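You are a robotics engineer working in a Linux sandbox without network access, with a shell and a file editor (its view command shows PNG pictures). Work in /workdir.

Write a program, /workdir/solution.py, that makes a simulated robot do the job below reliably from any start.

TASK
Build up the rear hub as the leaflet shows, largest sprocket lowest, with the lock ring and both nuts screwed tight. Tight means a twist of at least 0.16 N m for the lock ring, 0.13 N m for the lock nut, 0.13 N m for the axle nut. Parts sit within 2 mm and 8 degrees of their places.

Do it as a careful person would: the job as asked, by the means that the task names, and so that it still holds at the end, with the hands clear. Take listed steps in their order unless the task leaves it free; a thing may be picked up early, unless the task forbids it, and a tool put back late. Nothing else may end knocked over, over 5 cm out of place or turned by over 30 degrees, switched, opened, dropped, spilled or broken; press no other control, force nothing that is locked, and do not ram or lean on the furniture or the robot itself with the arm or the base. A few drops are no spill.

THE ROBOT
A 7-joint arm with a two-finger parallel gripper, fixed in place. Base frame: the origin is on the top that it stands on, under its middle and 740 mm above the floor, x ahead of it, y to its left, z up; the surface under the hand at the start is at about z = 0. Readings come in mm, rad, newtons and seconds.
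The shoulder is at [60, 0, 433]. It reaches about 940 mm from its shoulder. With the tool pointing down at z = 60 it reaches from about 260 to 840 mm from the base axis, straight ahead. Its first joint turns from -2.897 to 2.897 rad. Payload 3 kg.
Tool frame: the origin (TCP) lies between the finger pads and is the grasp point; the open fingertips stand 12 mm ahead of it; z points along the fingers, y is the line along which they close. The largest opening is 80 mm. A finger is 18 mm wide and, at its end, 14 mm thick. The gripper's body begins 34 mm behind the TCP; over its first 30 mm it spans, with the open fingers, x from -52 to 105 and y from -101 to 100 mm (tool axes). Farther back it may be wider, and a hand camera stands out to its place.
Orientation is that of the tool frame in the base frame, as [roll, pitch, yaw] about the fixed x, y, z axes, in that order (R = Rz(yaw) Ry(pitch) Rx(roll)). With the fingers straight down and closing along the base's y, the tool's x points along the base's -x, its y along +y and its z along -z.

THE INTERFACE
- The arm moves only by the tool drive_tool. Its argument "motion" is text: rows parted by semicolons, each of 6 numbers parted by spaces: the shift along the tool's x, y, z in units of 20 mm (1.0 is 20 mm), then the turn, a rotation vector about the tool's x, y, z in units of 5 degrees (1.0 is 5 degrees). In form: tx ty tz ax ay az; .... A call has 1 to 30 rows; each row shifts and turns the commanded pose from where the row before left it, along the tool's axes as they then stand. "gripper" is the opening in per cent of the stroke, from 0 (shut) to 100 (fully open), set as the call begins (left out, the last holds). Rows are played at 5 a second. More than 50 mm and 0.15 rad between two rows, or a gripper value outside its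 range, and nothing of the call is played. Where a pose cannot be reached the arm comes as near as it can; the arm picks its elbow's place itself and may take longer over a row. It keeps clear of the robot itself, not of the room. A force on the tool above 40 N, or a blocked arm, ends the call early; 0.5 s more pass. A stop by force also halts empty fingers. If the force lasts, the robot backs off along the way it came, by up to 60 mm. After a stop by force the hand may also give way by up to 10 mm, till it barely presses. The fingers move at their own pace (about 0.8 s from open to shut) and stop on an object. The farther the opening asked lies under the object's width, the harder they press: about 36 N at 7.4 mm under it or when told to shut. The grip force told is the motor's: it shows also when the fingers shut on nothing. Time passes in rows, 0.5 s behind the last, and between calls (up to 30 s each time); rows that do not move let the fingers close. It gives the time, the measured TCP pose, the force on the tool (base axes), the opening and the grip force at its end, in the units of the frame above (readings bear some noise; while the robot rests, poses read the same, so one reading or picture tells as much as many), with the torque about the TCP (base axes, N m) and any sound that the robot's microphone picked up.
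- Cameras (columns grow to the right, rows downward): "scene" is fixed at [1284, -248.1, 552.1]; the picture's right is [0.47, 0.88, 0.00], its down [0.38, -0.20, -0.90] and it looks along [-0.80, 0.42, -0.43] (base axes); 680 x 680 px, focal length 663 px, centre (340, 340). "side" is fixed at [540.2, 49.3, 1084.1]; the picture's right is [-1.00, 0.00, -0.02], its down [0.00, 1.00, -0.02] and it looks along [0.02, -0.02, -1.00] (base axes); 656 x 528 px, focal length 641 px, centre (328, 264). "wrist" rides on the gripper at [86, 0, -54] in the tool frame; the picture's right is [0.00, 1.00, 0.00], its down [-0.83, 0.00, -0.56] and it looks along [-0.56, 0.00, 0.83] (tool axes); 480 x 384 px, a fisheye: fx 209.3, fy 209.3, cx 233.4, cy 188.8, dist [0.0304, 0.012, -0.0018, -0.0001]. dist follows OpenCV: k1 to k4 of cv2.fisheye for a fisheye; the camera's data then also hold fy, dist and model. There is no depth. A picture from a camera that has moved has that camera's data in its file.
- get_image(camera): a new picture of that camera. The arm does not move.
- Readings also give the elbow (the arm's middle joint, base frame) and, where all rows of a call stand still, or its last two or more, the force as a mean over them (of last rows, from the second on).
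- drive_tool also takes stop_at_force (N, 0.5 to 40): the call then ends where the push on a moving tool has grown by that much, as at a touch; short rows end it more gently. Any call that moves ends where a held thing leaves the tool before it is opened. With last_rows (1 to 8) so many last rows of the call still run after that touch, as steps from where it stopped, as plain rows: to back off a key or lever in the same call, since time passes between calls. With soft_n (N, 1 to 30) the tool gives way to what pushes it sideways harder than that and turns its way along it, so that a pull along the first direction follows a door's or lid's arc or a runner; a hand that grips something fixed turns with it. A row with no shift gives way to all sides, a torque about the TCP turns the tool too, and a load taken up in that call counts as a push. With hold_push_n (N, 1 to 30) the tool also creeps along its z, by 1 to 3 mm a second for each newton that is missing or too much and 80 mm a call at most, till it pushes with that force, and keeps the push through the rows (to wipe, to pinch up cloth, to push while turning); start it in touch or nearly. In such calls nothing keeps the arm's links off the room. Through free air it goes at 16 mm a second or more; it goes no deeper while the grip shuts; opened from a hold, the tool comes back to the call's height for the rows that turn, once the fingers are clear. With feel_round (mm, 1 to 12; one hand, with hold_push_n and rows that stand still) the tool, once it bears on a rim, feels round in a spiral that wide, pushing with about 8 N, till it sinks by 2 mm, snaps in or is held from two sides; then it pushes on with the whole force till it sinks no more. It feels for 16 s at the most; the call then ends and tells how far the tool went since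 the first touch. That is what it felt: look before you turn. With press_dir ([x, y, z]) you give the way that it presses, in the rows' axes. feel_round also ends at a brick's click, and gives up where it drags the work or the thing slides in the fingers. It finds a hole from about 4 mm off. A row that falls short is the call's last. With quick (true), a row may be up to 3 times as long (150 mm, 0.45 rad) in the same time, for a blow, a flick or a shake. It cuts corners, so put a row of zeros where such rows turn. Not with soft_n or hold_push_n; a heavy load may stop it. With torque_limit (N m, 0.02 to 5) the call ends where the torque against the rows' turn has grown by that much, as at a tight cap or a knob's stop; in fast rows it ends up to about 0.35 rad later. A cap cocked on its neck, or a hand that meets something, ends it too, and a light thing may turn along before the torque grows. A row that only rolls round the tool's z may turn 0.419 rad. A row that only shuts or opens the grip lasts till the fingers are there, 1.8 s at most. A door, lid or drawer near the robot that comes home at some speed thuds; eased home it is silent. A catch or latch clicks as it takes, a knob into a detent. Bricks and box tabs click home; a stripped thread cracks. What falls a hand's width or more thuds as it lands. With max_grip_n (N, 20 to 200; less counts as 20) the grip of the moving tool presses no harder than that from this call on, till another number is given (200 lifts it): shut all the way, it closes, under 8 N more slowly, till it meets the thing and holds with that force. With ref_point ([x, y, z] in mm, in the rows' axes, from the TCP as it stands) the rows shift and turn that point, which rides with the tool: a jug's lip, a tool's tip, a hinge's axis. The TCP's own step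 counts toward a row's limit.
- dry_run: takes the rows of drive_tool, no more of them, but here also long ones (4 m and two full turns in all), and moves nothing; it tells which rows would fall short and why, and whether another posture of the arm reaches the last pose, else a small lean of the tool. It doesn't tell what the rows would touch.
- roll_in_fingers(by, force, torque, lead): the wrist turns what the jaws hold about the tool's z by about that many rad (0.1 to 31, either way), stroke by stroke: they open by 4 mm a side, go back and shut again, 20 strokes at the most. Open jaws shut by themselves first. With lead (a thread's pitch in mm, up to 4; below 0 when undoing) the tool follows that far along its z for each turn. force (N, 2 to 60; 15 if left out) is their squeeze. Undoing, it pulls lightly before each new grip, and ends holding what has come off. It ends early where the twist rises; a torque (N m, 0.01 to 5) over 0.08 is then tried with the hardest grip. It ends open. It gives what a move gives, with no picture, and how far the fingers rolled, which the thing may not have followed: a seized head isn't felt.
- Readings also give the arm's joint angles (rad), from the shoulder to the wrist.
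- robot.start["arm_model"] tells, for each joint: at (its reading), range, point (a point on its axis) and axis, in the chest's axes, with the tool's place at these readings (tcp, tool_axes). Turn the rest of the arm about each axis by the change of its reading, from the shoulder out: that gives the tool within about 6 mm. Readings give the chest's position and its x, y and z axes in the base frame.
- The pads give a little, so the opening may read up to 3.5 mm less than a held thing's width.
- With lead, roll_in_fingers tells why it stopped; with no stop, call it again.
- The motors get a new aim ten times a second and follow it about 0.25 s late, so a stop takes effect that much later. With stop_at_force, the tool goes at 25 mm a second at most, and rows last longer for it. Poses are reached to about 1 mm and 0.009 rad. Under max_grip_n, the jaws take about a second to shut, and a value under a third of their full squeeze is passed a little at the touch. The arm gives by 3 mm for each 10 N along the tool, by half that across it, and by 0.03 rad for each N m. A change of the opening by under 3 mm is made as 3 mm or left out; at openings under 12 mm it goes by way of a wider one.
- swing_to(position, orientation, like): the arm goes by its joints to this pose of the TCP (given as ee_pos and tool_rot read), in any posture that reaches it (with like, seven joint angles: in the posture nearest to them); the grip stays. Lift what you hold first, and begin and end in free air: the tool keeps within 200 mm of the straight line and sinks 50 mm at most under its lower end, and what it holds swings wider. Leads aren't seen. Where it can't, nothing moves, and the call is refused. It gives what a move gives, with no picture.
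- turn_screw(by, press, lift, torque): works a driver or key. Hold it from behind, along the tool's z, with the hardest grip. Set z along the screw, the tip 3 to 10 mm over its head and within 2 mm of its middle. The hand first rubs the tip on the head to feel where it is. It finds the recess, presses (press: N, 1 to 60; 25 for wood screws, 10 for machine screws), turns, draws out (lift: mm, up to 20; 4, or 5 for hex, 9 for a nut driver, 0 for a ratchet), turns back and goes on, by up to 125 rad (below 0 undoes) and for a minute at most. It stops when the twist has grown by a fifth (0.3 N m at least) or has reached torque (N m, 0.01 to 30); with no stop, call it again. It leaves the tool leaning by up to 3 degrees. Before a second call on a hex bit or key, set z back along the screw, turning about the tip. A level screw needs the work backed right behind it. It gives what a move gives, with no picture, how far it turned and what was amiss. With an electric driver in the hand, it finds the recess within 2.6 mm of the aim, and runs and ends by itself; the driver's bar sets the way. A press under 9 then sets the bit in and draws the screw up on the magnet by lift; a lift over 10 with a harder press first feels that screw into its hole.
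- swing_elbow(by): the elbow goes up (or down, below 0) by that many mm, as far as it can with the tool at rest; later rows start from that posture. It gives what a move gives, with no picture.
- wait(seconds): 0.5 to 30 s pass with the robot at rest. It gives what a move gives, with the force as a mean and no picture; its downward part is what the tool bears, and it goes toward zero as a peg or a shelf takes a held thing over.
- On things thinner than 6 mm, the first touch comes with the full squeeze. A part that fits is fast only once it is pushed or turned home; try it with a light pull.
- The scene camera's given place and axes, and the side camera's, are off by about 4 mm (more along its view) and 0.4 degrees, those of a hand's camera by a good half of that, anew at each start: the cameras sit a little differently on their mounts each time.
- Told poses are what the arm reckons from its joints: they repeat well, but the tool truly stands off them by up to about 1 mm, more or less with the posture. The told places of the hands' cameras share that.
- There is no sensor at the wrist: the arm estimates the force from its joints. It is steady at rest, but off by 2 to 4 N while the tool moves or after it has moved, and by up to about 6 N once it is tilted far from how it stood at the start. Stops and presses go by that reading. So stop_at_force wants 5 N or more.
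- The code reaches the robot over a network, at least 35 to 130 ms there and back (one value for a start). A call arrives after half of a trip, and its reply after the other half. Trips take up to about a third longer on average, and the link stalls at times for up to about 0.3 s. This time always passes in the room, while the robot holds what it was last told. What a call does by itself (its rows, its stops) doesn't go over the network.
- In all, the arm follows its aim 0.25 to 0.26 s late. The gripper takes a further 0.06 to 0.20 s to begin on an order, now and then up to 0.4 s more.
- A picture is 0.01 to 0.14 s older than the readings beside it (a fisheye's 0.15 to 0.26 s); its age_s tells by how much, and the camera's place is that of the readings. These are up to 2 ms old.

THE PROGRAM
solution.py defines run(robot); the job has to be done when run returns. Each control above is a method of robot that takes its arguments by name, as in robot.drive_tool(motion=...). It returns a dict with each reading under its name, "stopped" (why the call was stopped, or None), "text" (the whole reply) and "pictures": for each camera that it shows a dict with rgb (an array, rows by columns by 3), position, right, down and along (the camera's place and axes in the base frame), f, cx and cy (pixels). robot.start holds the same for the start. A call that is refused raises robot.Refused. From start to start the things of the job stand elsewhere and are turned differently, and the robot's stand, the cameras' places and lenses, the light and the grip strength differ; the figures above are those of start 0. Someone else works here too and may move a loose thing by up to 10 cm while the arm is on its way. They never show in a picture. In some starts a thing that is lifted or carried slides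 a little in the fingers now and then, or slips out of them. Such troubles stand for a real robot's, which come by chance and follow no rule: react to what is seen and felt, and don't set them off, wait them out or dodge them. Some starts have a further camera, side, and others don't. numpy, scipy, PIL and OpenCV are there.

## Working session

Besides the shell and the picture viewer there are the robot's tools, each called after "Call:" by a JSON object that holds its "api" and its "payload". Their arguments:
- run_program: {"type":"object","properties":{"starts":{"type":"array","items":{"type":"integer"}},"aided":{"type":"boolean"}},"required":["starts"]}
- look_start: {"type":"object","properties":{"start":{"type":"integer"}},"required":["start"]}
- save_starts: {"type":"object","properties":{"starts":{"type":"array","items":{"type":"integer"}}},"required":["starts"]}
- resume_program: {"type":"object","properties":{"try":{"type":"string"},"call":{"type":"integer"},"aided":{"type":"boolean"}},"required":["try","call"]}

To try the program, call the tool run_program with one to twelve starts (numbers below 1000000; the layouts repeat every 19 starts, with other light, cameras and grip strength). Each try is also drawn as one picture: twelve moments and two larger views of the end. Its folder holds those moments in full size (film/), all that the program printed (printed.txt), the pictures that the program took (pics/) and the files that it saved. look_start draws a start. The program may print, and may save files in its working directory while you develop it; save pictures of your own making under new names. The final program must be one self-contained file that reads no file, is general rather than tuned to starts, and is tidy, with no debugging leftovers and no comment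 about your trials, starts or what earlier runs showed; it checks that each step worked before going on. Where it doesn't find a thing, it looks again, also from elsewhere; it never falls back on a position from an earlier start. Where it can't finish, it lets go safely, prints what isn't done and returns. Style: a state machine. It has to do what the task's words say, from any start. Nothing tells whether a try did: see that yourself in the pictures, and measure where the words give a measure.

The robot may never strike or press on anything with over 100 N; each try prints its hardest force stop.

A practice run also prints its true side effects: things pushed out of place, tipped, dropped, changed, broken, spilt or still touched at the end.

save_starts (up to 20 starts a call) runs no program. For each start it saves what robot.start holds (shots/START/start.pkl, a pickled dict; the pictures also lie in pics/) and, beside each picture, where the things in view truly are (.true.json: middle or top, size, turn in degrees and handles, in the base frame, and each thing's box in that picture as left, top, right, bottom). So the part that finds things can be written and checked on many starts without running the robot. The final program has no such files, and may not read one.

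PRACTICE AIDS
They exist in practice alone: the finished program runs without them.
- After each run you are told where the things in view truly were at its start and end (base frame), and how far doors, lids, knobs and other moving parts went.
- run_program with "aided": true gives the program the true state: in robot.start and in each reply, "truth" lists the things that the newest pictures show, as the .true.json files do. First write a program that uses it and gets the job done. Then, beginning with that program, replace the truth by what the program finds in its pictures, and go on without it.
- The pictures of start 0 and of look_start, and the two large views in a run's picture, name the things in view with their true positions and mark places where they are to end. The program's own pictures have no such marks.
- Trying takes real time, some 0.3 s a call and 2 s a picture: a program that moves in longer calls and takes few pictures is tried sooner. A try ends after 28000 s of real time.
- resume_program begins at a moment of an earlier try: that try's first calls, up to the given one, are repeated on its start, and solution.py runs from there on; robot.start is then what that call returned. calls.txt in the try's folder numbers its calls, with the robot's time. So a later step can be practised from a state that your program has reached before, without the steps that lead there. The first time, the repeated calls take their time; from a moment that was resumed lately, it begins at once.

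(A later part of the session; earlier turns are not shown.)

Call:
{"api": "run_program", "payload": {"starts": [137,133,139,131,141,136], "aided": true}}

```text
start 137: the program ran to its end; ended at 1341 s after 601 calls; force stops 0; side effects: none; picture: runs/033_start137/film.png
truly, at the start (base frame, mm): spoke guard middle [379.0, -619.0, 71.0], turned 135.0 degrees; twenty-eight tooth sprocket middle [435.0, -604.0, 67.0], turned 135.0 degrees; sprocket spacer middle [189.0, -405.0, 27.0], turned 135.0 degrees; twenty-four tooth sprocket middle [422.0, -525.0, 59.0], turned 135.0 degrees; sprocket spacer middle [136.0, -352.0, 27.0], turned 135.0 degrees; twenty-one tooth sprocket middle [511.0, -557.0, 53.0], turned 135.0 degrees; sprocket spacer middle [83.0, -299.0, 27.0], turned 135.0 degrees; eighteen tooth sprocket middle [469.0, -464.0, 47.0], turned 135.0 degrees; sprocket spacer middle [242.0, -352.0, 27.0], turned 135.0 degrees; sixteen tooth sprocket middle [559.0, -509.0, 43.0], turned 135.0 degrees; sprocket spacer middle [189.0, -299.0, 27.0], turned 135.0 degrees; fourteen tooth sprocket middle [516.0, -417.0, 39.0], turned 135.0 degrees; sprocket spacer middle [136.0, -246.0, 27.0], turned 135.0 degrees; twelve tooth sprocket middle [587.0, -466.0, 35.0], turned 135.0 degrees; dust seal middle [432.0, -279.0, 12.0], turned -26.0 degrees; axle sleeve middle [39.0, -293.0, 15.0], turned -175.0 degrees
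truly, at the end (base frame, mm): spoke guard middle [379.0, -619.0, 71.0], turned 135.0 degrees; twenty-eight tooth sprocket middle [435.0, -604.0, 67.0], turned 135.0 degrees; sprocket spacer middle [189.0, -405.0, 27.0], turned 135.0 degrees; twenty-four tooth sprocket middle [422.0, -525.0, 59.0], turned 135.0 degrees; sprocket spacer middle [136.0, -352.0, 27.0], turned 135.0 degrees; twenty-one tooth sprocket middle [511.0, -557.0, 53.0], turned 135.0 degrees; sprocket spacer middle [83.0, -299.0, 27.0], turned 135.0 degrees; eighteen tooth sprocket middle [469.0, -464.0, 47.0], turned 135.0 degrees; sprocket spacer middle [242.0, -352.0, 27.0], turned 135.0 degrees; sixteen tooth sprocket middle [559.0, -509.0, 43.0], turned 135.0 degrees; sprocket spacer middle [189.0, -299.0, 27.0], turned 135.0 degrees; fourteen tooth sprocket middle [516.0, -417.0, 39.0], turned 135.0 degrees; sprocket spacer middle [136.0, -246.0, 27.0], turned 135.0 degrees; twelve tooth sprocket middle [587.0, -466.0, 35.0], turned 135.0 degrees; dust seal middle [376.0, -310.0, 13.0], turned -83.0 degrees; axle sleeve middle [39.0, -293.0, 15.0], turned -175.0 degrees
lock ring down None puts 2 setbacks 3
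dust seal down True puts 1 setbacks 1
dust seal up None puts 3 setbacks 4

start 133: the program ran to its end; ended at 1357 s after 584 calls; force stops 0; side effects: none; picture: runs/033_start133/film.png
truly, at the start (base frame, mm): spoke guard middle [345.0, 170.0, 71.0], turned 0.0 degrees; twenty-eight tooth sprocket middle [315.0, 120.0, 67.0], turned 0.0 degrees; sprocket spacer middle [630.0, 153.0, 27.0], turned 0.0 degrees; twenty-four tooth sprocket middle [380.0, 73.0, 59.0], turned 0.0 degrees; sprocket spacer middle [705.0, 153.0, 27.0], turned 0.0 degrees; twenty-one tooth sprocket middle [295.0, 33.0, 53.0], turned 0.0 degrees; sprocket spacer middle [780.0, 153.0, 27.0], turned 0.0 degrees; eighteen tooth sprocket middle [390.0, -3.0, 47.0], turned 0.0 degrees; sprocket spacer middle [630.0, 78.0, 27.0], turned 0.0 degrees; sixteen tooth sprocket middle [295.0, -35.0, 43.0], turned 0.0 degrees; sprocket spacer middle [705.0, 78.0, 27.0], turned 0.0 degrees; fourteen tooth sprocket middle [390.0, -70.0, 39.0], turned 0.0 degrees; sprocket spacer middle [780.0, 78.0, 27.0], turned 0.0 degrees; twelve tooth sprocket middle [305.0, -85.0, 35.0], turned 0.0 degrees; dust seal middle [679.0, -109.0, 11.0], turned -9.0 degrees; axle sleeve middle [723.0, -113.0, 10.0], turned 45.0 degrees
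truly, at the end (base frame, mm): spoke guard middle [345.0, 170.0, 71.0], turned 0.0 degrees; twenty-eight tooth sprocket middle [315.0, 120.0, 67.0], turned 0.0 degrees; sprocket spacer middle [630.0, 153.0, 27.0], turned 0.0 degrees; twenty-four tooth sprocket middle [380.0, 73.0, 59.0], turned 0.0 degrees; sprocket spacer middle [705.0, 153.0, 27.0], turned 0.0 degrees; twenty-one tooth sprocket middle [295.0, 33.0, 53.0], turned 0.0 degrees; sprocket spacer middle [780.0, 153.0, 27.0], turned 0.0 degrees; eighteen tooth sprocket middle [390.0, -3.0, 47.0], turned 0.0 degrees; sprocket spacer middle [630.0, 78.0, 27.0], turned 0.0 degrees; sixteen tooth sprocket middle [295.0, -35.0, 43.0], turned 0.0 degrees; sprocket spacer middle [705.0, 78.0, 27.0], turned 0.0 degrees; fourteen tooth sprocket middle [390.0, -70.0, 39.0], turned 0.0 degrees; sprocket spacer middle [780.0, 78.0, 27.0], turned 0.0 degrees; twelve tooth sprocket middle [305.0, -85.0, 35.0], turned 0.0 degrees; dust seal middle [661.0, 7.0, 13.0], turned -130.0 degrees; axle sleeve middle [723.0, -113.0, 10.0], turned 46.0 degrees
lock ring down None puts 3 setbacks 3
dust seal down True puts 1 setbacks 1
dust seal up None puts 3 setbacks 4

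start 139: the program ran to its end; ended at 889 s after 387 calls; force stops 0; side effects: none; picture: runs/033_start139/film.png
truly, at the start (base frame, mm): spoke guard middle [655.0, -220.0, 71.0], turned -180.0 degrees; twenty-eight tooth sprocket middle [685.0, -170.0, 67.0], turned -180.0 degrees; sprocket spacer middle [370.0, -203.0, 27.0], turned -180.0 degrees; twenty-four tooth sprocket middle [620.0, -123.0, 59.0], turned -180.0 degrees; sprocket spacer middle [295.0, -203.0, 27.0], turned -180.0 degrees; twenty-one tooth sprocket middle [705.0, -83.0, 53.0], turned -180.0 degrees; sprocket spacer middle [220.0, -203.0, 27.0], turned -180.0 degrees; eighteen tooth sprocket middle [610.0, -47.0, 47.0], turned -180.0 degrees; sprocket spacer middle [370.0, -128.0, 27.0], turned -180.0 degrees; sixteen tooth sprocket middle [705.0, -15.0, 43.0], turned 180.0 degrees; sprocket spacer middle [295.0, -128.0, 27.0], turned -180.0 degrees; fourteen tooth sprocket middle [610.0, 20.0, 39.0], turned -180.0 degrees; sprocket spacer middle [220.0, -128.0, 27.0], turned -180.0 degrees; twelve tooth sprocket middle [695.0, 35.0, 35.0], turned -180.0 degrees; dust seal middle [403.0, 42.0, 13.0], turned 92.0 degrees; axle sleeve middle [168.0, -230.0, 8.0], turned -92.0 degrees
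truly, at the end (base frame, mm): spoke guard middle [655.0, -220.0, 71.0], turned 180.0 degrees; twenty-eight tooth sprocket middle [685.0, -170.0, 67.0], turned 180.0 degrees; sprocket spacer middle [370.0, -203.0, 27.0], turned -180.0 degrees; twenty-four tooth sprocket middle [620.0, -123.0, 59.0], turned 180.0 degrees; sprocket spacer middle [295.0, -203.0, 27.0], turned -180.0 degrees; twenty-one tooth sprocket middle [705.0, -83.0, 53.0], turned 180.0 degrees; sprocket spacer middle [220.0, -203.0, 27.0], turned -180.0 degrees; eighteen tooth sprocket middle [610.0, -47.0, 47.0], turned 180.0 degrees; sprocket spacer middle [370.0, -128.0, 27.0], turned -180.0 degrees; sixteen tooth sprocket middle [705.0, -15.0, 43.0], turned 180.0 degrees; sprocket spacer middle [295.0, -128.0, 27.0], turned -180.0 degrees; fourteen tooth sprocket middle [610.0, 20.0, 39.0], turned 180.0 degrees; sprocket spacer middle [220.0, -128.0, 27.0], turned 180.0 degrees; twelve tooth sprocket middle [695.0, 35.0, 35.0], turned 180.0 degrees; dust seal middle [442.0, -1.0, 13.0], turned -84.0 degrees; axle sleeve middle [168.0, -230.0, 8.0], turned -92.0 degrees
lock ring down None puts 3 setbacks 3
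dust seal down True puts 1 setbacks 1
dust seal up True puts 1 setbacks 2

start 131: the program ran to its end; ended at 1112 s after 511 calls; force stops 0; side effects: none; picture: runs/033_start131/film.png
truly, at the start (base frame, mm): spoke guard middle [30.0, 345.0, 71.0], turned 90.0 degrees; twenty-eight tooth sprocket middle [80.0, 315.0, 67.0], turned 90.0 degrees; sprocket spacer middle [47.0, 630.0, 27.0], turned 90.0 degrees; twenty-four tooth sprocket middle [127.0, 380.0, 59.0], turned 90.0 degrees; sprocket spacer middle [47.0, 705.0, 27.0], turned 90.0 degrees; twenty-one tooth sprocket middle [167.0, 295.0, 53.0], turned 90.0 degrees; sprocket spacer middle [47.0, 780.0, 27.0], turned 90.0 degrees; eighteen tooth sprocket middle [203.0, 390.0, 47.0], turned 90.0 degrees; sprocket spacer middle [122.0, 630.0, 27.0], turned 90.0 degrees; sixteen tooth sprocket middle [235.0, 295.0, 43.0], turned 90.0 degrees; sprocket spacer middle [122.0, 705.0, 27.0], turned 90.0 degrees; fourteen tooth sprocket middle [270.0, 390.0, 39.0], turned 90.0 degrees; sprocket spacer middle [122.0, 780.0, 27.0], turned 90.0 degrees; twelve tooth sprocket middle [285.0, 305.0, 35.0], turned 90.0 degrees; dust seal middle [200.0, 705.0, 13.0], turned 90.0 degrees; axle sleeve middle [269.0, 556.0, 15.0], turned -170.0 degrees
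truly, at the end (base frame, mm): spoke guard middle [30.0, 345.0, 71.0], turned 90.0 degrees; twenty-eight tooth sprocket middle [80.0, 315.0, 67.0], turned 90.0 degrees; sprocket spacer middle [47.0, 630.0, 27.0], turned 90.0 degrees; twenty-four tooth sprocket middle [127.0, 380.0, 59.0], turned 90.0 degrees; sprocket spacer middle [47.0, 705.0, 27.0], turned 90.0 degrees; twenty-one tooth sprocket middle [167.0, 295.0, 53.0], turned 90.0 degrees; sprocket spacer middle [47.0, 780.0, 27.0], turned 90.0 degrees; eighteen tooth sprocket middle [203.0, 390.0, 47.0], turned 90.0 degrees; sprocket spacer middle [122.0, 630.0, 27.0], turned 90.0 degrees; sixteen tooth sprocket middle [235.0, 295.0, 43.0], turned 90.0 degrees; sprocket spacer middle [122.0, 705.0, 27.0], turned 90.0 degrees; fourteen tooth sprocket middle [270.0, 390.0, 39.0], turned 90.0 degrees; sprocket spacer middle [122.0, 780.0, 27.0], turned 90.0 degrees; twelve tooth sprocket middle [285.0, 305.0, 35.0], turned 90.0 degrees; dust seal middle [168.0, 585.0, 22.0], turned -125.0 degrees; axle sleeve middle [269.0, 556.0, 15.0], turned -170.0 degrees
lock ring down None puts 3 setbacks 3
dust seal down None puts 1 setbacks 3

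start 141: the program ran to its end; ended at 1407 s after 613 calls; force stops 0; side effects: none; picture: runs/033_start141/film.png
truly, at the start (base frame, mm): spoke guard middle [414.0, -583.0, 71.0], turned 135.0 degrees; twenty-eight tooth sprocket middle [470.0, -569.0, 67.0], turned 135.0 degrees; sprocket spacer middle [224.0, -370.0, 27.0], turned 135.0 degrees; twenty-four tooth sprocket middle [458.0, -490.0, 59.0], turned 135.0 degrees; sprocket spacer middle [171.0, -317.0, 27.0], turned 135.0 degrees; twenty-one tooth sprocket middle [546.0, -522.0, 53.0], turned 135.0 degrees; sprocket spacer middle [118.0, -264.0, 27.0], turned 135.0 degrees; eighteen tooth sprocket middle [504.0, -429.0, 47.0], turned 135.0 degrees; sprocket spacer middle [277.0, -317.0, 27.0], turned 135.0 degrees; sixteen tooth sprocket middle [594.0, -474.0, 43.0], turned 135.0 degrees; sprocket spacer middle [224.0, -264.0, 27.0], turned 135.0 degrees; fourteen tooth sprocket middle [552.0, -382.0, 39.0], turned 135.0 degrees; sprocket spacer middle [171.0, -211.0, 27.0], turned 135.0 degrees; twelve tooth sprocket middle [622.0, -431.0, 35.0], turned 135.0 degrees; dust seal middle [406.0, -181.0, 11.0], turned -130.0 degrees; axle sleeve middle [451.0, -223.0, 9.0], turned 134.0 degrees
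truly, at the end (base frame, mm): spoke guard middle [414.0, -583.0, 71.0], turned 135.0 degrees; twenty-eight tooth sprocket middle [470.0, -569.0, 67.0], turned 135.0 degrees; sprocket spacer middle [224.0, -370.0, 27.0], turned 135.0 degrees; twenty-four tooth sprocket middle [458.0, -490.0, 59.0], turned 135.0 degrees; sprocket spacer middle [171.0, -317.0, 27.0], turned 135.0 degrees; twenty-one tooth sprocket middle [546.0, -522.0, 53.0], turned 135.0 degrees; sprocket spacer middle [118.0, -264.0, 27.0], turned 135.0 degrees; eighteen tooth sprocket middle [504.0, -429.0, 47.0], turned 135.0 degrees; sprocket spacer middle [277.0, -317.0, 27.0], turned 135.0 degrees; sixteen tooth sprocket middle [594.0, -474.0, 43.0], turned 135.0 degrees; sprocket spacer middle [224.0, -264.0, 27.0], turned 135.0 degrees; fourteen tooth sprocket middle [552.0, -382.0, 39.0], turned 135.0 degrees; sprocket spacer middle [171.0, -211.0, 27.0], turned 135.0 degrees; twelve tooth sprocket middle [622.0, -431.0, 35.0], turned 135.0 degrees; dust seal middle [221.0, -172.0, 13.0], turned -42.0 degrees; axle sleeve middle [451.0, -223.0, 9.0], turned 134.0 degrees
lock ring down None puts 3 setbacks 3
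dust seal down True puts 1 setbacks 1
dust seal up None puts 3 setbacks 4

start 136: the program ran to its end; ended at 1342 s after 569 calls; force stops 0; side effects: none; picture: runs/033_start136/film.png
truly, at the start (base frame, mm): spoke guard middle [345.0, 170.0, 71.0], turned 0.0 degrees; twenty-eight tooth sprocket middle [315.0, 120.0, 67.0], turned 0.0 degrees; sprocket spacer middle [630.0, 153.0, 27.0], turned 0.0 degrees; twenty-four tooth sprocket middle [380.0, 73.0, 59.0], turned 0.0 degrees; sprocket spacer middle [705.0, 153.0, 27.0], turned 0.0 degrees; twenty-one tooth sprocket middle [295.0, 33.0, 53.0], turned 0.0 degrees; sprocket spacer middle [780.0, 153.0, 27.0], turned 0.0 degrees; eighteen tooth sprocket middle [390.0, -3.0, 47.0], turned 0.0 degrees; sprocket spacer middle [630.0, 78.0, 27.0], turned 0.0 degrees; sixteen tooth sprocket middle [295.0, -35.0, 43.0], turned 0.0 degrees; sprocket spacer middle [705.0, 78.0, 27.0], turned 0.0 degrees; fourteen tooth sprocket middle [390.0, -70.0, 39.0], turned 0.0 degrees; sprocket spacer middle [780.0, 78.0, 27.0], turned 0.0 degrees; twelve tooth sprocket middle [305.0, -85.0, 35.0], turned 0.0 degrees; dust seal middle [674.0, -119.0, 4.0], turned -174.0 degrees; axle sleeve middle [527.0, -88.0, 15.0], turned -154.0 degrees
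truly, at the end (base frame, mm): spoke guard middle [345.0, 170.0, 71.0], turned 0.0 degrees; twenty-eight tooth sprocket middle [315.0, 120.0, 67.0], turned 0.0 degrees; sprocket spacer middle [630.0, 153.0, 27.0], turned 0.0 degrees; twenty-four tooth sprocket middle [380.0, 73.0, 59.0], turned 0.0 degrees; sprocket spacer middle [705.0, 153.0, 27.0], turned 0.0 degrees; twenty-one tooth sprocket middle [295.0, 33.0, 53.0], turned 0.0 degrees; sprocket spacer middle [780.0, 153.0, 27.0], turned 0.0 degrees; eighteen tooth sprocket middle [390.0, -3.0, 47.0], turned 0.0 degrees; sprocket spacer middle [630.0, 78.0, 27.0], turned 0.0 degrees; sixteen tooth sprocket middle [295.0, -35.0, 43.0], turned 0.0 degrees; sprocket spacer middle [705.0, 78.0, 27.0], turned 0.0 degrees; fourteen tooth sprocket middle [390.0, -70.0, 39.0], turned 0.0 degrees; sprocket spacer middle [780.0, 78.0, 27.0], turned 0.0 degrees; twelve tooth sprocket middle [305.0, -85.0, 35.0], turned 0.0 degrees; dust seal middle [660.0, 13.0, 13.0], turned 131.0 degrees; axle sleeve middle [527.0, -88.0, 15.0], turned -154.0 degrees
lock ring down None puts 3 setbacks 3
dust seal down True puts 1 setbacks 1
dust seal up None puts 3 setbacks 4
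```

```bash
cd /workdir && ls && wc -l src/*.py dev/*.py && cat dev/build.sh && cat dev/x11.py && python dev/flow.py 033 | head -80
```

```text
dev
pics
runs
shots
solution.py
src
start0
v
   100 src/10_math.py
    88 src/20_camera.py
   215 src/22_fit.py
   123 src/25_parts.py
   171 src/27_find.py
   236 src/30_arm.py
   217 src/40_motion.py
    92 src/50_grips.py
  1220 src/60_job.py
    52 dev/base.py
    36 dev/cam.py
    66 dev/d.py
     1 dev/e.py
    30 dev/e1.py
    36 dev/e2.py
    27 dev/e3.py
    31 dev/e4.py
    16 dev/e5.py
    76 dev/e50.py
    21 dev/e51.py
    18 dev/e6.py
     4 dev/ed.py
    19 dev/flow.py
    13 dev/ins.py
    16 dev/kin.py
   120 dev/log.py
    36 dev/mock.py
    11 dev/mockfit.py
    16 dev/mont.py
    69 dev/mv.py
   243 dev/p1.py
    29 dev/p2.py
    37 dev/p3.py
    18 dev/p4.py
    28 dev/rec.py
    15 dev/t1.py
    10 dev/t10.py
    22 dev/t11.py
    14 dev/t12.py
    26 dev/t13.py
    31 dev/t14.py
    22 dev/t15.py
    11 dev/t16.py
    16 dev/t17.py
    11 dev/t18.py
    14 dev/t19.py
    27 dev/t2.py
    26 dev/t20.py
    16 dev/t21.py
    10 dev/t22.py
    10 dev/t23.py
     9 dev/t24.py
    14 dev/t25.py
    10 dev/t26.py
    14 dev/t27.py
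     8 dev/t28.py
     8 dev/t29.py
    12 dev/t3.py
    13 dev/t30.py
    23 dev/t31.py
    15 dev/t32.py
    15 dev/t33.py
     9 dev/t34.py
    19 dev/t35.py
    16 dev/t36.py
    14 dev/t37.py
    18 dev/t38.py
    22 dev/t39.py
    14 dev/t4.py
    19 dev/t40.py
     6 dev/t41.py
    16 dev/t42.py
    34 dev/t43.py
    12 dev/t44.py
     6 dev/t45.py
    12 dev/t46.py
    22 dev/t47.py
    30 dev/t48.py
     7 dev/t49.py
    26 dev/t5.py
     7 dev/t50.py
    38 dev/t51.py
    12 dev/t52.py
    11 dev/t53.py
    10 dev/t54.py
     8 dev/t55.py
    21 dev/t6.py
    12 dev/t60.py
    15 dev/t61.py
     9 dev/t62.py
     7 dev/t63.py
    27 dev/t64.py
     8 dev/t65.py
    16 dev/t66.py
     8 dev/t67.py
    27 dev/t68.py
    19 dev/t69.py
    36 dev/t7.py
    28 dev/t8.py
    12 dev/t9.py
    33 dev/t90.py
    22 dev/x.py
    23 dev/x1.py
    26 dev/x10.py
    29 dev/x11.py
    17 dev/x2.py
     5 dev/x3.py
    47 dev/x4.py
    26 dev/x5.py
    15 dev/x6.py
    45 dev/x7.py
    23 dev/x8.py
     8 dev/x9.py
    15 dev/xr.py
  4920 total
#!/bin/bash
cd /workdir
python - "$@" <<'P'
import glob,re,sys
s=''.join(open(f).read() for f in sorted(glob.glob('src/*.py')))
states=sorted(set(re.findall(r'(?:return|:|else|state =) self\.(\w+)(?=[,}\s]|$)',s[s.index('class Job'):]))&set(re.findall(r'def (\w+)\(self\):',s[s.index('class Job'):])))
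states=sorted(set(states)|{'recover','take_upright'})
s+='\nSTATES_TO_LOG=%r\n'%states+open('dev/log.py').read()+''.join(open(f).read() for f in sys.argv[1:])
open('solution.py','w').write(s)
P

def _flips(j):
    G=globals(); normal=standing_pose; mode={'down':False}
    def sp(part,grip,balls):
        if not mode['down']: return normal(part,grip,balls)
        F=pose(R=turn(grip[:3,1],180))
        class P: below,above=part.above,part.below; shape=Shape()
        P.shape.sharp=part.shape.sharp@F[:3,:3].T
        return normal(P,F@grip,balls)
    G['standing_pose']=sp
    j.survey(); j.calibrate(); by={p.name:p for p in j.parts}
    def drive_until(state,done):
        j.steps=j.presses=0
        for _ in range(40):
            if state==j.fetch and j.part.pose is not None and done(): return True
            if state==j.take_upright and mode['down']: state=j.take_slanted
            try: state=state()
            except (Trouble,j.arm.robot.Refused) as t: note('TROUBLE',t); j.setbacks+=1; state=j.recover
            if state in (j.carry,j.onto_axle): state=j.stand_up
            if j.setbacks>5: return False
    for name in ('lock ring','dust seal'):
        j.part=by[name]; j.setbacks=j.scans=j.misses=j.width=0; j.last=j.part.pose
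        for down in (True,False):
            mode['down']=down
            ok=drive_until(j.fetch,lambda:j.part.pose[2,2]*(-1 if down else 1)>.99)
            note('RESULT',name,down,ok,j.presses,j.setbacks); print(name,'down' if down else 'up',ok,'puts',j.presses,'setbacks',j.setbacks)
            if not ok: break
        if j.held is not None: return
run=_experiment(_flips)
# 033_start131
  lock ring: s scan s TS UP [c91 does not stand where it was ] s scan s TS UP [c162 does not stand where it was ] s scan s TS UP [c265 does not stand where it was ]
  dust seal: TS UP [c292 does not stand where it was ] s scan s TS [c362 offers no grip] s scan s scan s TS [c477 offers no grip] s s
# 033_start133
  lock ring: s scan s TS UP [c91 does not stand where it was ] s scan s TS UP [c183 does not stand where it was ] s scan s TS UP [c280 does not stand where it was ]
  dust seal: TS UP [c306 does not stand where it was ] s scan s tu TS UP [c379 does not stand where it was ] s scan s tu TS UP [c462 does not stand where it was ] s scan s tu TS UP [c547 does not stand where it was ] s s
# 033_start136
  lock ring: s scan s TS UP [c106 does not stand where it was ] s scan s TS UP [c186 does not stand where it was ] s scan s TS UP [c276 does not stand where it was ]
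  dust seal: TS UP [c301 does not stand where it was ] s scan s tu TS UP [c365 does not stand where it was ] s scan s tu TS UP [c444 does not stand where it was ] s scan s tu TS UP [c541 does not stand where it was ] s s
# 033_start137
  lock ring: s scan s TS [c87 SLIP] s TS UP [c126 does not stand where it was ] s scan s scan s TS UP [c291 does not stand where it was ]
  dust seal: TS UP [c316 does not stand where it was ] s scan s tu TS UP [c385 does not stand where it was ] s scan s tu TS UP [c463 does not stand where it was ] s scan s tu TS UP [c561 does not stand where it was ] s s
# 033_start139
  lock ring: s scan s TS UP [c97 does not stand where it was ] s scan s TS UP [c188 does not stand where it was ] s TS UP [c252 does not stand where it was ] s
  dust seal: TS UP [c292 does not stand where it was ] s scan s tu TS UP [c375 does not stand where it was ] s s
# 033_start141
  lock ring: s scan s TS UP [c81 does not stand where it was ] s scan s TS UP [c172 does not stand where it was ] s scan s TS UP [c292 does not stand where it was ]
  dust seal: TS UP [c319 does not stand where it was ] s scan s tu TS UP [c410 does not stand where it was ] s scan s tu TS UP [c489 does not stand where it was ] s scan s tu TS UP [c576 does not stand where it was ] s s
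```

```bash
cd /workdir && cat src/60_job.py | sed -n 1,420p
```

```text
# ---------------------------------------------------------------- the job

BENCH = np.array([(-220, 40), (-220, -140), (-50, -150), (110, -150), (280, -140), (310, 50), (140, 50)])
STAGES = ((-20, -140), (50, -140), (120, -140), (130, -80), (190, -70), (250, -80), (255, -145))
SETBACKS_PER_PART = 10
STATES_PER_PART = 250
SCANS_PER_PART = 3
DARK_NUT = 0.46


class Job:
    """A state machine: each state is a method that returns the next state."""

    def __init__(self, robot):
        self.arm = Arm(robot)
        self.room = self.arm.room
        self.parts, self.hub_shape = kit(), hub_shape()
        self.board = self.hub = None
        self.leaflet = leaflet_pose((0, -30, 0, 0))
        self.stack, self.spots, self.scans, self.misses = [], [], 0, 0
        self.part = self.held = self.last = self.trouble = None
        self.width = self.steps = self.setbacks = self.presses = self.misfits = self.doubts = self.grabs = 0

    def run(self):
        state = self.survey
        while state is not None and self.setbacks <= SETBACKS_PER_PART and self.steps <= STATES_PER_PART:
            self.steps += 1
            try:
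                state = state()
            except (Trouble, self.arm.robot.Refused) as trouble:
                note('TROUBLE', trouble)
                self.trouble, self.setbacks, state = trouble, self.setbacks + 1, self.recover
        self.finish()

    # ------------------------------------------------------------ what is where

    def furnish(self):
        things = self.room.things
        things['board'] = [box((-300, -180, 0), (300, 120, BOARD_TOP)).placed(self.board)]
        things['wall'] = [box((-2000, 560, -500), (2000, 760, 1500)).placed(self.board)]
        things['shelves'] = [box((-1500, 150, -100), (-650, 600, 1500)).placed(self.board)]
        things['holders'] = [solid.placed(self.board) for solid in holders(self.parts)]
        things['leaflet'] = [box((-217, 0, -150), (217, 314, 6)).placed(self.board @ self.leaflet)]
        things['hub'] = [solid.placed(self.hub) for solid in self.hub_shape.solids]
        for part in self.parts:
            if part in self.stack:
                part.pose = self.hub @ pose((0, 0, part.seat), turn(EZ, part.phase))
            things[part.name] = [] if part.pose is None else [solid.placed(part.pose) for solid in part.solids]
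        lost = self.part is not None and self.part.disc and self.part.pose is None and self.held is None
        things['lost disc'] = [box((-400, -300, 0), (400, 200, BOARD_TOP + 2 * self.part.radius)).placed(self.board)] if lost else []

    def blockers(self, picture, *skip):
        solids = self.room.solids(('table', 'column', 'lost disc') + skip)
        if self.held is not None and self.part.name not in skip:
            solids += [solid.placed(picture.tool @ self.held) for solid in self.part.solids]
        return solids

    def measure_hub(self, pictures):
        """The hub stands loose on the board: find where it is now."""
        hub, fits = shifted(self.hub, -self.hub[2, 3] * EZ), []
        sights = [Sight(picture, self.hub_shape, on_ground(hub), self.blockers(picture, 'hub', 'board', 'holders')) for picture in pictures]
        for spread in ((1.2, 1.2, 0.4, 0.5), (5, 5, 0.4, 4)):
            fits.append(Fit(sights, spread))
            note('hub', fits[-1])
            if fits[-1].score > 0.42:
                break
        fit = fits[-1] if fits[-1].score > 1.15 * fits[0].score else fits[0]
        if fit.score < 0.22:
            raise Trouble('the hub is not where it was')
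        self.hub = sights[0].place(fit.x)
        self.furnish()

    def follow_hub(self):
        """See from above whether the hub has been moved, and the board with it."""
        old, near = shifted(self.hub, -self.hub[2, 3] * EZ), bearing(self.arm.T[:3, 3] - self.hub[:3, 3])
        try:
            picture = self.arm.view(old[:3, 3], [old[:3, 3] + 100 * heading(near + a) + 360 * EZ for a in (0, 90, -90, 180)])
        except Trouble:
            return

        in_hand = [] if self.held is None else [solid.placed(picture.tool @ self.held) for solid in self.part.solids]
        on_hub = self.stack + [self.part] * (self.held is None and self.was_at_hub())

        def fit_hub(T):
            stack = [solid.placed(T @ pose((0, 0, part.seat))) for part in on_hub for solid in part.solids]
            fit = Fit([Sight(picture, self.hub_shape, on_ground(T), stack + in_hand)], (7, 7, 0.01, 3))
            return fit.score * min(1, fit.support / 100), on_ground(T)(fit.x)

        def fit_board(T):
            return Fit(self.board_sights(picture, on_ground(T))[1:], (2, 2, 0.01, 1)).score

        score, hub = fit_hub(old)
        note('overview', score, hub[:3, 3] - old[:3, 3])
        rough = find_board(picture, self.parts)[1] if score < 0.34 else None
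        if rough is not None and gap(rough, old)[0] < 140:
            starts = [pose(rough[:3, 3] + off, turn(EZ, yaw) @ old[:3, :3]) for off in circle(9, 0, 5) for yaw in range(-30, 31, 6)]
            score, hub = max([(1.25 * score, hub)] + [fit_hub(T) for T in starts], key=lambda result: result[0])
        if score > 0.36 and gap(hub, old)[0] > 5:
            moved = max((hub @ inverse(old), np.eye(4)), key=lambda M: fit_board(M @ self.board))
            note('MOVED', score, hub[:3, 3] - old[:3, 3], moved[:3, 3])
            self.hub, self.board, self.leaflet = hub, moved @ self.board, inverse(moved @ self.board) @ self.board @ self.leaflet
            for part in self.parts:
                part.pose = None if part.pose is None else moved @ part.pose
            self.furnish()

    def best_fit(self, pictures, starts, spread, bias=None, **options):
        """(score, pose) of the part from the best of the first guesses. A held part's poses are in the tool frame."""
        part, found = self.part, []
        blockers = [self.blockers(picture, part.name) for picture in pictures]
        for start in starts:
            guesses = [start if self.held is None else picture.tool @ start for picture in pictures]
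            fit = Fit([Sight(picture, part.shape, lambda x, T=T: T @ nudge(x), solids)
                       for picture, T, solids in zip(pictures, guesses, blockers)], spread, **options)
            found.append((fit.score * min(1, fit.support / 40) + (bias(start) if bias else 0), start @ nudge(fit.x), fit))
        best = max(found, key=lambda result: result[0])
        note('fit', part.name, best[0], best[2], 'of', len(found), np.sort([f[0] for f in found])[::-1][1:5])
        return best[:2]

    def respin(self, pictures, T):
        """After a mishap only its splines and holes tell which way round a sprocket is."""
        if not (self.part.teeth and self.setbacks):
            return T
        starts = [turned(T, EZ, spin) for spin in np.arange(0, 360 / np.gcd(self.part.teeth, 9), 3)]
        found = self.best_fit(pictures, starts, (0.3, 0.3, 0.3, 0.3, 0.3, 2), search=0)[1]
        note('respin', bearing((inverse(T) @ found)[:3, 0]))
        return found

    def aim_at(self, pictures, spread, grip):
        """Measure the part once more, and give the tool's pose for the grip."""
        part = self.part
        score, found = self.best_fit(pictures, [part.pose], spread)
        if score < 0.25:
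            raise Trouble('the %s is not where it was' % part.name)
        part.pose = self.respin(pictures, found)
        self.furnish()
        return found @ grip

    # ------------------------------------------------------------ states: getting to know the bench

    def set_board(self, board):
        self.board = self.hub = board
        for part in self.parts:
            part.pose = None if part.home is None else board @ part.home
        self.furnish()

    def find_board_in(self, pictures):
        score, board = max((find_board(picture, self.parts) for picture in pictures), key=lambda result: result[0])
        note('rough board', score)
        if board is None:
            raise Trouble('the board is nowhere to be seen')
        self.set_board(board)

    def survey(self):
        """Find the board roughly from where the cameras are, then from above it."""
        arm = self.arm
        self.find_board_in([arm.look(camera) for camera in arm.robot.start['pictures']])
        over = [[pose(self.board[:3, 3] + 310 * EZ, turn(EZ, yaw) @ DOWN)] for yaw in range(0, 360, 30)]
        arm.go(arm.choose([(RNG.uniform(0, self.setbacks) + 0.2 * gap(poses[0], arm.T)[1], poses) for poses in over])[1])
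        picture = arm.look()
        self.find_board_in([picture])
        fit = Fit(self.board_sights(picture, on_ground(self.board)), (7, 7, 0.01, 2), search=5000)
        note('board', fit)
        if fit.score < 0.27:
            raise Trouble('the board can not be made out')
        self.set_board(fit.sights[0].place(fit.x))
        return self.calibrate

    def board_sights(self, picture, place):
        """The hub, and the spacers on their posts."""
        spacers = [part for part in self.parts if part.kind == 'spacer' and part not in self.stack]
        return [Sight(picture, self.hub_shape, place)] + [
            Sight(picture, part.shape, lambda x, part=part: place(x) @ part.home, self.room.things['hub']) for part in spacers]

    def calibrate(self):
        """Find how the wrist camera truly sits, from pictures of the hub as the hand rolls above it."""
        arm, board = self.arm, self.board
        sweeps = [[pose(board[:3, 3] + (TIP + 28) * EZ, turn(EZ, yaw + way * i) @ DOWN) for i in range(4)]
                  for yaw in range(0, 360, 20) for way in (-80, 80)]
        poses = arm.choose([(0.1 * gap(poses[0], arm.T)[1], poses) for poses in sweeps])[1]
        arm.go(poses)
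        pictures = [arm.look()]
        for T in poses[1:]:
            arm.move(T, rest=1)
            pictures.append(arm.look())

        def seen_from(C):
            return lambda x: C @ inverse(nudge(x[4:])) @ inverse(C) @ on_ground(board)(x)

        sights = [sight for picture in pictures for sight in self.board_sights(picture, seen_from(picture.T))]
        fit = Fit(sights, (2.5, 2.5, 0.2, 0.7, 1.8, 1.8, 1.8, 0.25, 0.25, 0.25), search=8000)
        note('calibration', fit)
        if fit.score < 0.32:
            raise Trouble('the board is not where it was')
        arm.mount = arm.mount @ nudge(fit.x[4:])
        self.set_board(on_ground(board)(fit.x))
        for picture in pictures:
            picture.T = picture.tool @ arm.mount
        self.measure_leaflet(pictures)
        return self.next_part

    def measure_leaflet(self, pictures):
        """Where the leaflet can't be made out, the arm keeps well away from it."""
        sights = [Sight(picture, leaflet_shape(), lambda x: self.board @ leaflet_pose(x), self.room.things['hub']) for picture in pictures]
        fit = max((Fit(sights, (8, 6, 1.5, 0.7), (0, y, yaw, 0), most=200) for y in (-20, -7, 7, 20) for yaw in (-6, -2, 2, 6)),
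                  key=lambda fit: fit.score)
        note('leaflet', fit)
        if fit.score > 0.62:
            self.leaflet = leaflet_pose(fit.x)
            self.furnish()

    def next_part(self):
        if self.parts[-1] in self.stack:
            return None
        self.part = [part for part in self.parts if part not in self.stack][0]
        self.steps = self.setbacks = self.presses = self.grabs = self.scans = self.misses = self.width = 0
        self.last = self.part.pose
        return self.fetch

    def stands_in_slot(self, T):
        home = self.board @ self.part.home
        return self.part.disc and abs(T[2, 3] - home[2, 3]) < 4 and abs(T[:3, 2] @ home[:3, 2]) > 0.993

    def fetch(self):
        part = self.part
        if part.pose is None:
            return self.search
        if part.home is not None and self.setbacks and (self.setbacks % 4 == 0 or not self.stands_in_slot(part.pose)):
            return self.take_fallen
        return {'plate': self.pinch_plate, 'cog': self.take_cog, 'spacer': self.take_spacer}.get(part.kind, self.take_upright)

    # ------------------------------------------------------------ states: finding a loose part

    def scan(self):
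        """Look down on the bench and note where small things lie."""
        pictures, blockers = [], []
        self.scans += 1
        if self.scans > SCANS_PER_PART:
            raise Trouble('the %s is nowhere to be seen' % self.part.name)
        for x, y in BENCH + RNG.uniform(-45, 45, (len(BENCH), 2)) * (self.scans > 1):
            eyes = apply(self.board, [(x, y, 200), (x, y - 40, 240), (0.7 * x, y - 40, 290)])
            try:
                picture = self.arm.view(apply(self.board, (x, y, 0)), eyes)
            except Trouble:
                continue
            pictures.append(picture)
            blockers.append(self.room.solids(('table', 'board')) + picture_hand(picture))
        self.spots = find_spots(pictures, blockers, self.board, SMALL_SPOTS if self.part.small else SPACER_SPOTS)
        self.misses = 0
        note('spots', [(round(float(s), 2), look, *apply(inverse(self.board), p)[:2].astype(int).tolist()) for s, look, p in self.spots[:12]])
        return self.search

    def close_ups(self, point):
        """Pictures of a point on the bench from two sides."""
        arm, options = self.arm, []
        balls, solids = arm.balls(), self.room.solids(('table', self.part.name))
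        outward = np.cross(EZ, point - arm.kin.shoulder)
        for height, lean in itertools.product((48, 80, 130), (0, 18, 35)):
            hovers = np.array([pose(point, turn(outward, -lean) @ turn(EZ, yaw) @ DOWN) @ pose((0, 0, -height))
                               for yaw in range(0, 360, 20)])
            free = self.room.hand_clearance(hovers, balls) > 8
            blind = [hidden(point + circle(6, 4, 6), (T @ arm.mount)[:3, 3], solids).mean() for T in hovers]
            for first, span in itertools.product(range(0, 18, 2), (-6, 6, -4, 4, -2, 2)):
                way = (first + np.arange(0, span + np.sign(span), np.sign(span))) % 18
                if free[way].all() and arm.kin.stretch(hovers[first]) < 0.99:
                    cost = height / 100 + lean / 50 + (6 - abs(span)) / 8 + blind[way[0]] + blind[way[-1]]
                    options.append((cost + 0.1 * gap(hovers[first], arm.T)[1], list(hovers[way[[0, -1]]])))
        return self.look_twice(arm.choose(options, 2.3)[1])

    def look_twice(self, poses):
        self.arm.go(poses)
        first = self.arm.look()
        self.arm.approach(poses[1])
        return [first, self.arm.look()]

    def resting(self, part, point, R):
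        """The pose in which the part, turned so, rests on the board or the table at this point."""
        edges = apply(inverse(self.board), point * (1, 1, 0) + part.shape.sharp[:, 0] @ R.T)
        return pose((*point[:2], (ground(edges) - edges[:, 2]).max() - 0.3), R)

    def is_borne(self, part, T):
        """Whether the part could lie so: on the ground, and propped up if it is aslant."""
        edges = apply(T, part.shape.sharp[:, 0])
        apart = self.room.distance(edges, (part.name,))
        touching = edges[apart < 2.0, 2]
        aslant = 0.25 < abs(T[2, 2]) < 0.975
        return apart.min() > -3 and len(touching) > 0 and (not aslant or np.ptp(touching) > 4)

    def recognise(self, part, point, pictures):
        """(score, pose) of the part, if it were the thing at this point."""
        blockers = [self.blockers(picture, part.name) for picture in pictures]

        def fit_from(T, spread, most=250, **options):
            sights = [Sight(picture, part.shape, lambda x: T @ nudge(x), solids) for picture, solids in zip(pictures, blockers)]
            fit = Fit(sights, spread, most=most, **options)
            found = T @ nudge(fit.x)
            return fit.score * min(1, fit.support / 70) * (1 if self.is_borne(part, found) else 0.75), found, fit

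        def best(results, count=1):
            return sorted(results, key=lambda result: -result[0])[:count]

        spins, spin = ([turn(EZ, a) for a in (0, 20, 40)], 8) if part.kind == 'nut' else ([np.eye(3)], 0.01)
        leans = [turn(self.board[:3, :3] @ heading(a), tilt) for a in range(0, 360, 45) for tilt in (20, 45, 90)]
        if part.below != part.above:
            leans += [turn(EX, 180)]
        starts = [self.resting(part, point, R @ S) for R in leans for S in spins[::2]]
        if part.home is not None:
            starts += [shifted(T, up * EZ) for T in starts[::3] + [self.resting(part, point, np.eye(3))] for up in (8, 16)]
        others = best((fit_from(T, (3, 3, 2.5, 8, 8, 1.5 * spin), search=500, rounds=1) for T in starts), 4)
        other, = best(fit_from(T, (1, 1, 1, 4, 4, spin), search=500) for _, T, _ in others)
        flat, = best(fit_from(self.resting(part, p, S), (3, 3, 0.7, 0.01, 0.01, spin)) for S in spins for p in (point, other[1][:3, 3]))
        note(part.name, 'flat', flat[0], flat[2], apply(inverse(self.board), flat[1][:3, 3]))
        note('   other', other[0], other[2], apply(inverse(self.board), other[1][:3, 3]), 'tilt', angle_between(other[1][:3, 2], EZ))
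        if other[0] < flat[0] + 0.03:
            return flat[0], self.resting(part, flat[1][:3, 3], flat[1][:3, :3])
        if part.below == part.above:
            return other[0], turned(other[1], EX, 180 * (other[1][2, 2] < 0))
        either_way = [fit_from(turned(other[1], EX, flip), (0.5, 0.5, 1, 3, 3, 0.01), 2000, search=500) for flip in (0, 180)]
        note('either way', *[(round(fit.support), round(T[2, 2], 2)) for _, T, fit in either_way])
        return other[0], max(either_way, key=lambda result: result[2].support * (1 + 0.02 * result[1][2, 2]))[1]

    def enter_nut(self, score, T, pictures):
        """The darker of the loose nuts is the lock nut; only a nut that lies flat shows its shade well."""
        shade = side_shade(pictures, T)
        note('shade', shade)
        shade = shade if T[2, 2] > 0.99 else np.clip(shade, DARK_NUT - 0.02, DARK_NUT + 0.02)
        nuts = [part for part in self.parts if part.kind == 'nut' and part not in self.stack]
        seen = [(score, shade, T)] + [(nut.trust, nut.shade, nut.pose) for nut in nuts if nut.pose is not None and gap(nut.pose, T)[0] > 8]
        seen = sorted(sorted(seen, key=lambda nut: -nut[0])[:len(nuts)], key=lambda nut: nut[1])
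        seen.insert(len(seen) if len(seen) == len(nuts) or shade < DARK_NUT else 0, (0.0, 0.0, None))
        for nut, found in zip(nuts, seen):
            nut.trust, nut.shade, nut.pose = found

    def identify(self, point, candidates):
        """Look closely at a spot; tells whether one of the candidates lies there."""
        pictures = self.close_ups(point)
        score, T, part = max(((*self.recognise(part, point, pictures), part) for part in candidates), key=lambda result: result[0])
        if score < 0.42:
            return False
        note('FOUND', part.name, score)
        if part.kind == 'nut':
            self.enter_nut(score, T, pictures)
        elif part.pose is None or score > part.trust:
            part.trust, part.pose = score, T
        self.furnish()
        return True

    def is_known(self, point):
        """Whether a part whose place is known lies at this point of the bench."""
        return any(solid.distance(np.array([[*point[:2], part.pose[2, 3]]]))[0] < 7
                   for part in self.parts for solid in self.room.things[part.name])

    def loose(self):
        """The parts to look out for."""
        if not self.part.small:
            return [self.part]
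        return [part for part in self.parts if part not in self.stack and (part.home is None or part is self.part)]

    def search(self):
        """Find the loose parts: each clear spot of the last scan is looked at closely."""
        loose = self.loose()
        self.spots = [spot for spot in self.spots if (spot[1] != 'red') == self.part.small and not self.is_known(spot[2])]
        more = any(part.pose is None for part in loose) and self.spots and self.spots[0][0] > 0.5
        if self.part.pose is not None and not more:
            return self.fetch
        if not self.spots or self.misses >= 3 + self.scans:
            return self.scan
        point = self.spots[0][2]
        self.spots = [spot for spot in self.spots if np.linalg.norm(spot[2] - point) > 12]
        try:
            self.misses += not self.identify(point, [part for part in loose if part.name != 'lock nut'])
        except Trouble:
            self.misses += 1
        return self.search

    def look_round(self, centre, sides):
        """Pictures of a place on the bench from these sides of the board, and from above."""
        pictures = []
        for out in [self.board[:3, :3] @ heading(side) for side in sides] + [0 * EZ]:
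            eyes = [centre + far * out + height * EZ for far, height in ((120, 150), (110, 190), (80, 240), (30, 290))]
            try:
                pictures.append(self.arm.view(centre, eyes if out.any() else eyes[1:]))
            except Trouble:
                continue
        if not pictures:
            raise Trouble('the arm can not look at the bench')
        return pictures

    def search_disc(self):
        """Look for a disc round where it last was, then all over the bench."""
        part, home = self.part, self.board @ self.part.home
        last = self.last[:3, 3] * (1, 1, 0)
        places = [last, last] + sorted(apply(self.board, np.c_[BENCH, 0 * BENCH[:, 0]]), key=lambda p: np.linalg.norm(p - last))
        if self.scans >= len(places):
            raise Trouble('the %s is nowhere to be seen' % part.name)
        centre = places[self.scans] + 35 * EZ
        pictures = self.look_round(centre, (135, 225, 315) if self.scans == 1 else (90, 270))
        self.scans += 1
        blockers = [self.room.solids(('table', 'board', 'holders', 'lost disc')) + picture_hand(picture) for picture in pictures]
        guesses = [self.last, home] + DiscFinder(part, pictures, blockers).search(*fallen_guesses(part, self.board, centre))
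        starts = [turned(T, EZ, spin) for T in guesses for spin in part.spins]
        _, found = self.best_fit(pictures, starts, (2.5, 2.5, 2.5, 4, 4, 3), search=1000, most=300)
        score, found = self.best_fit(pictures, [turned(found, EZ, spin) for spin in part.spins], (1, 1, 1, 2, 2, 2))
        note('disc at', score, apply(inverse(self.board), found[:3, 3]), 'tilt', angle_between(found[:3, 2], EZ))
        if score < (0.3 if self.stands_in_slot(found) else 0.36):
            return self.search_disc
        self.scans = 0
        part.pose = turned(found, EX, 180 * (found[:3, 2] @ (EZ + 0.15 * home[:3, 2]) < 0))
        self.furnish()
        return self.fetch

    # ------------------------------------------------------------ states: picking up

    def holding(self):
        """Whether the fingers stand as far apart as the part is wide; a pad may sink between teeth or into rubber."""
        slack = 15 if self.part.disc else 9 if self.part.soft else 3.5
        return max(0.6, self.width - slack) < self.arm.opening < self.width + 3

    def is_pinched(self):
```

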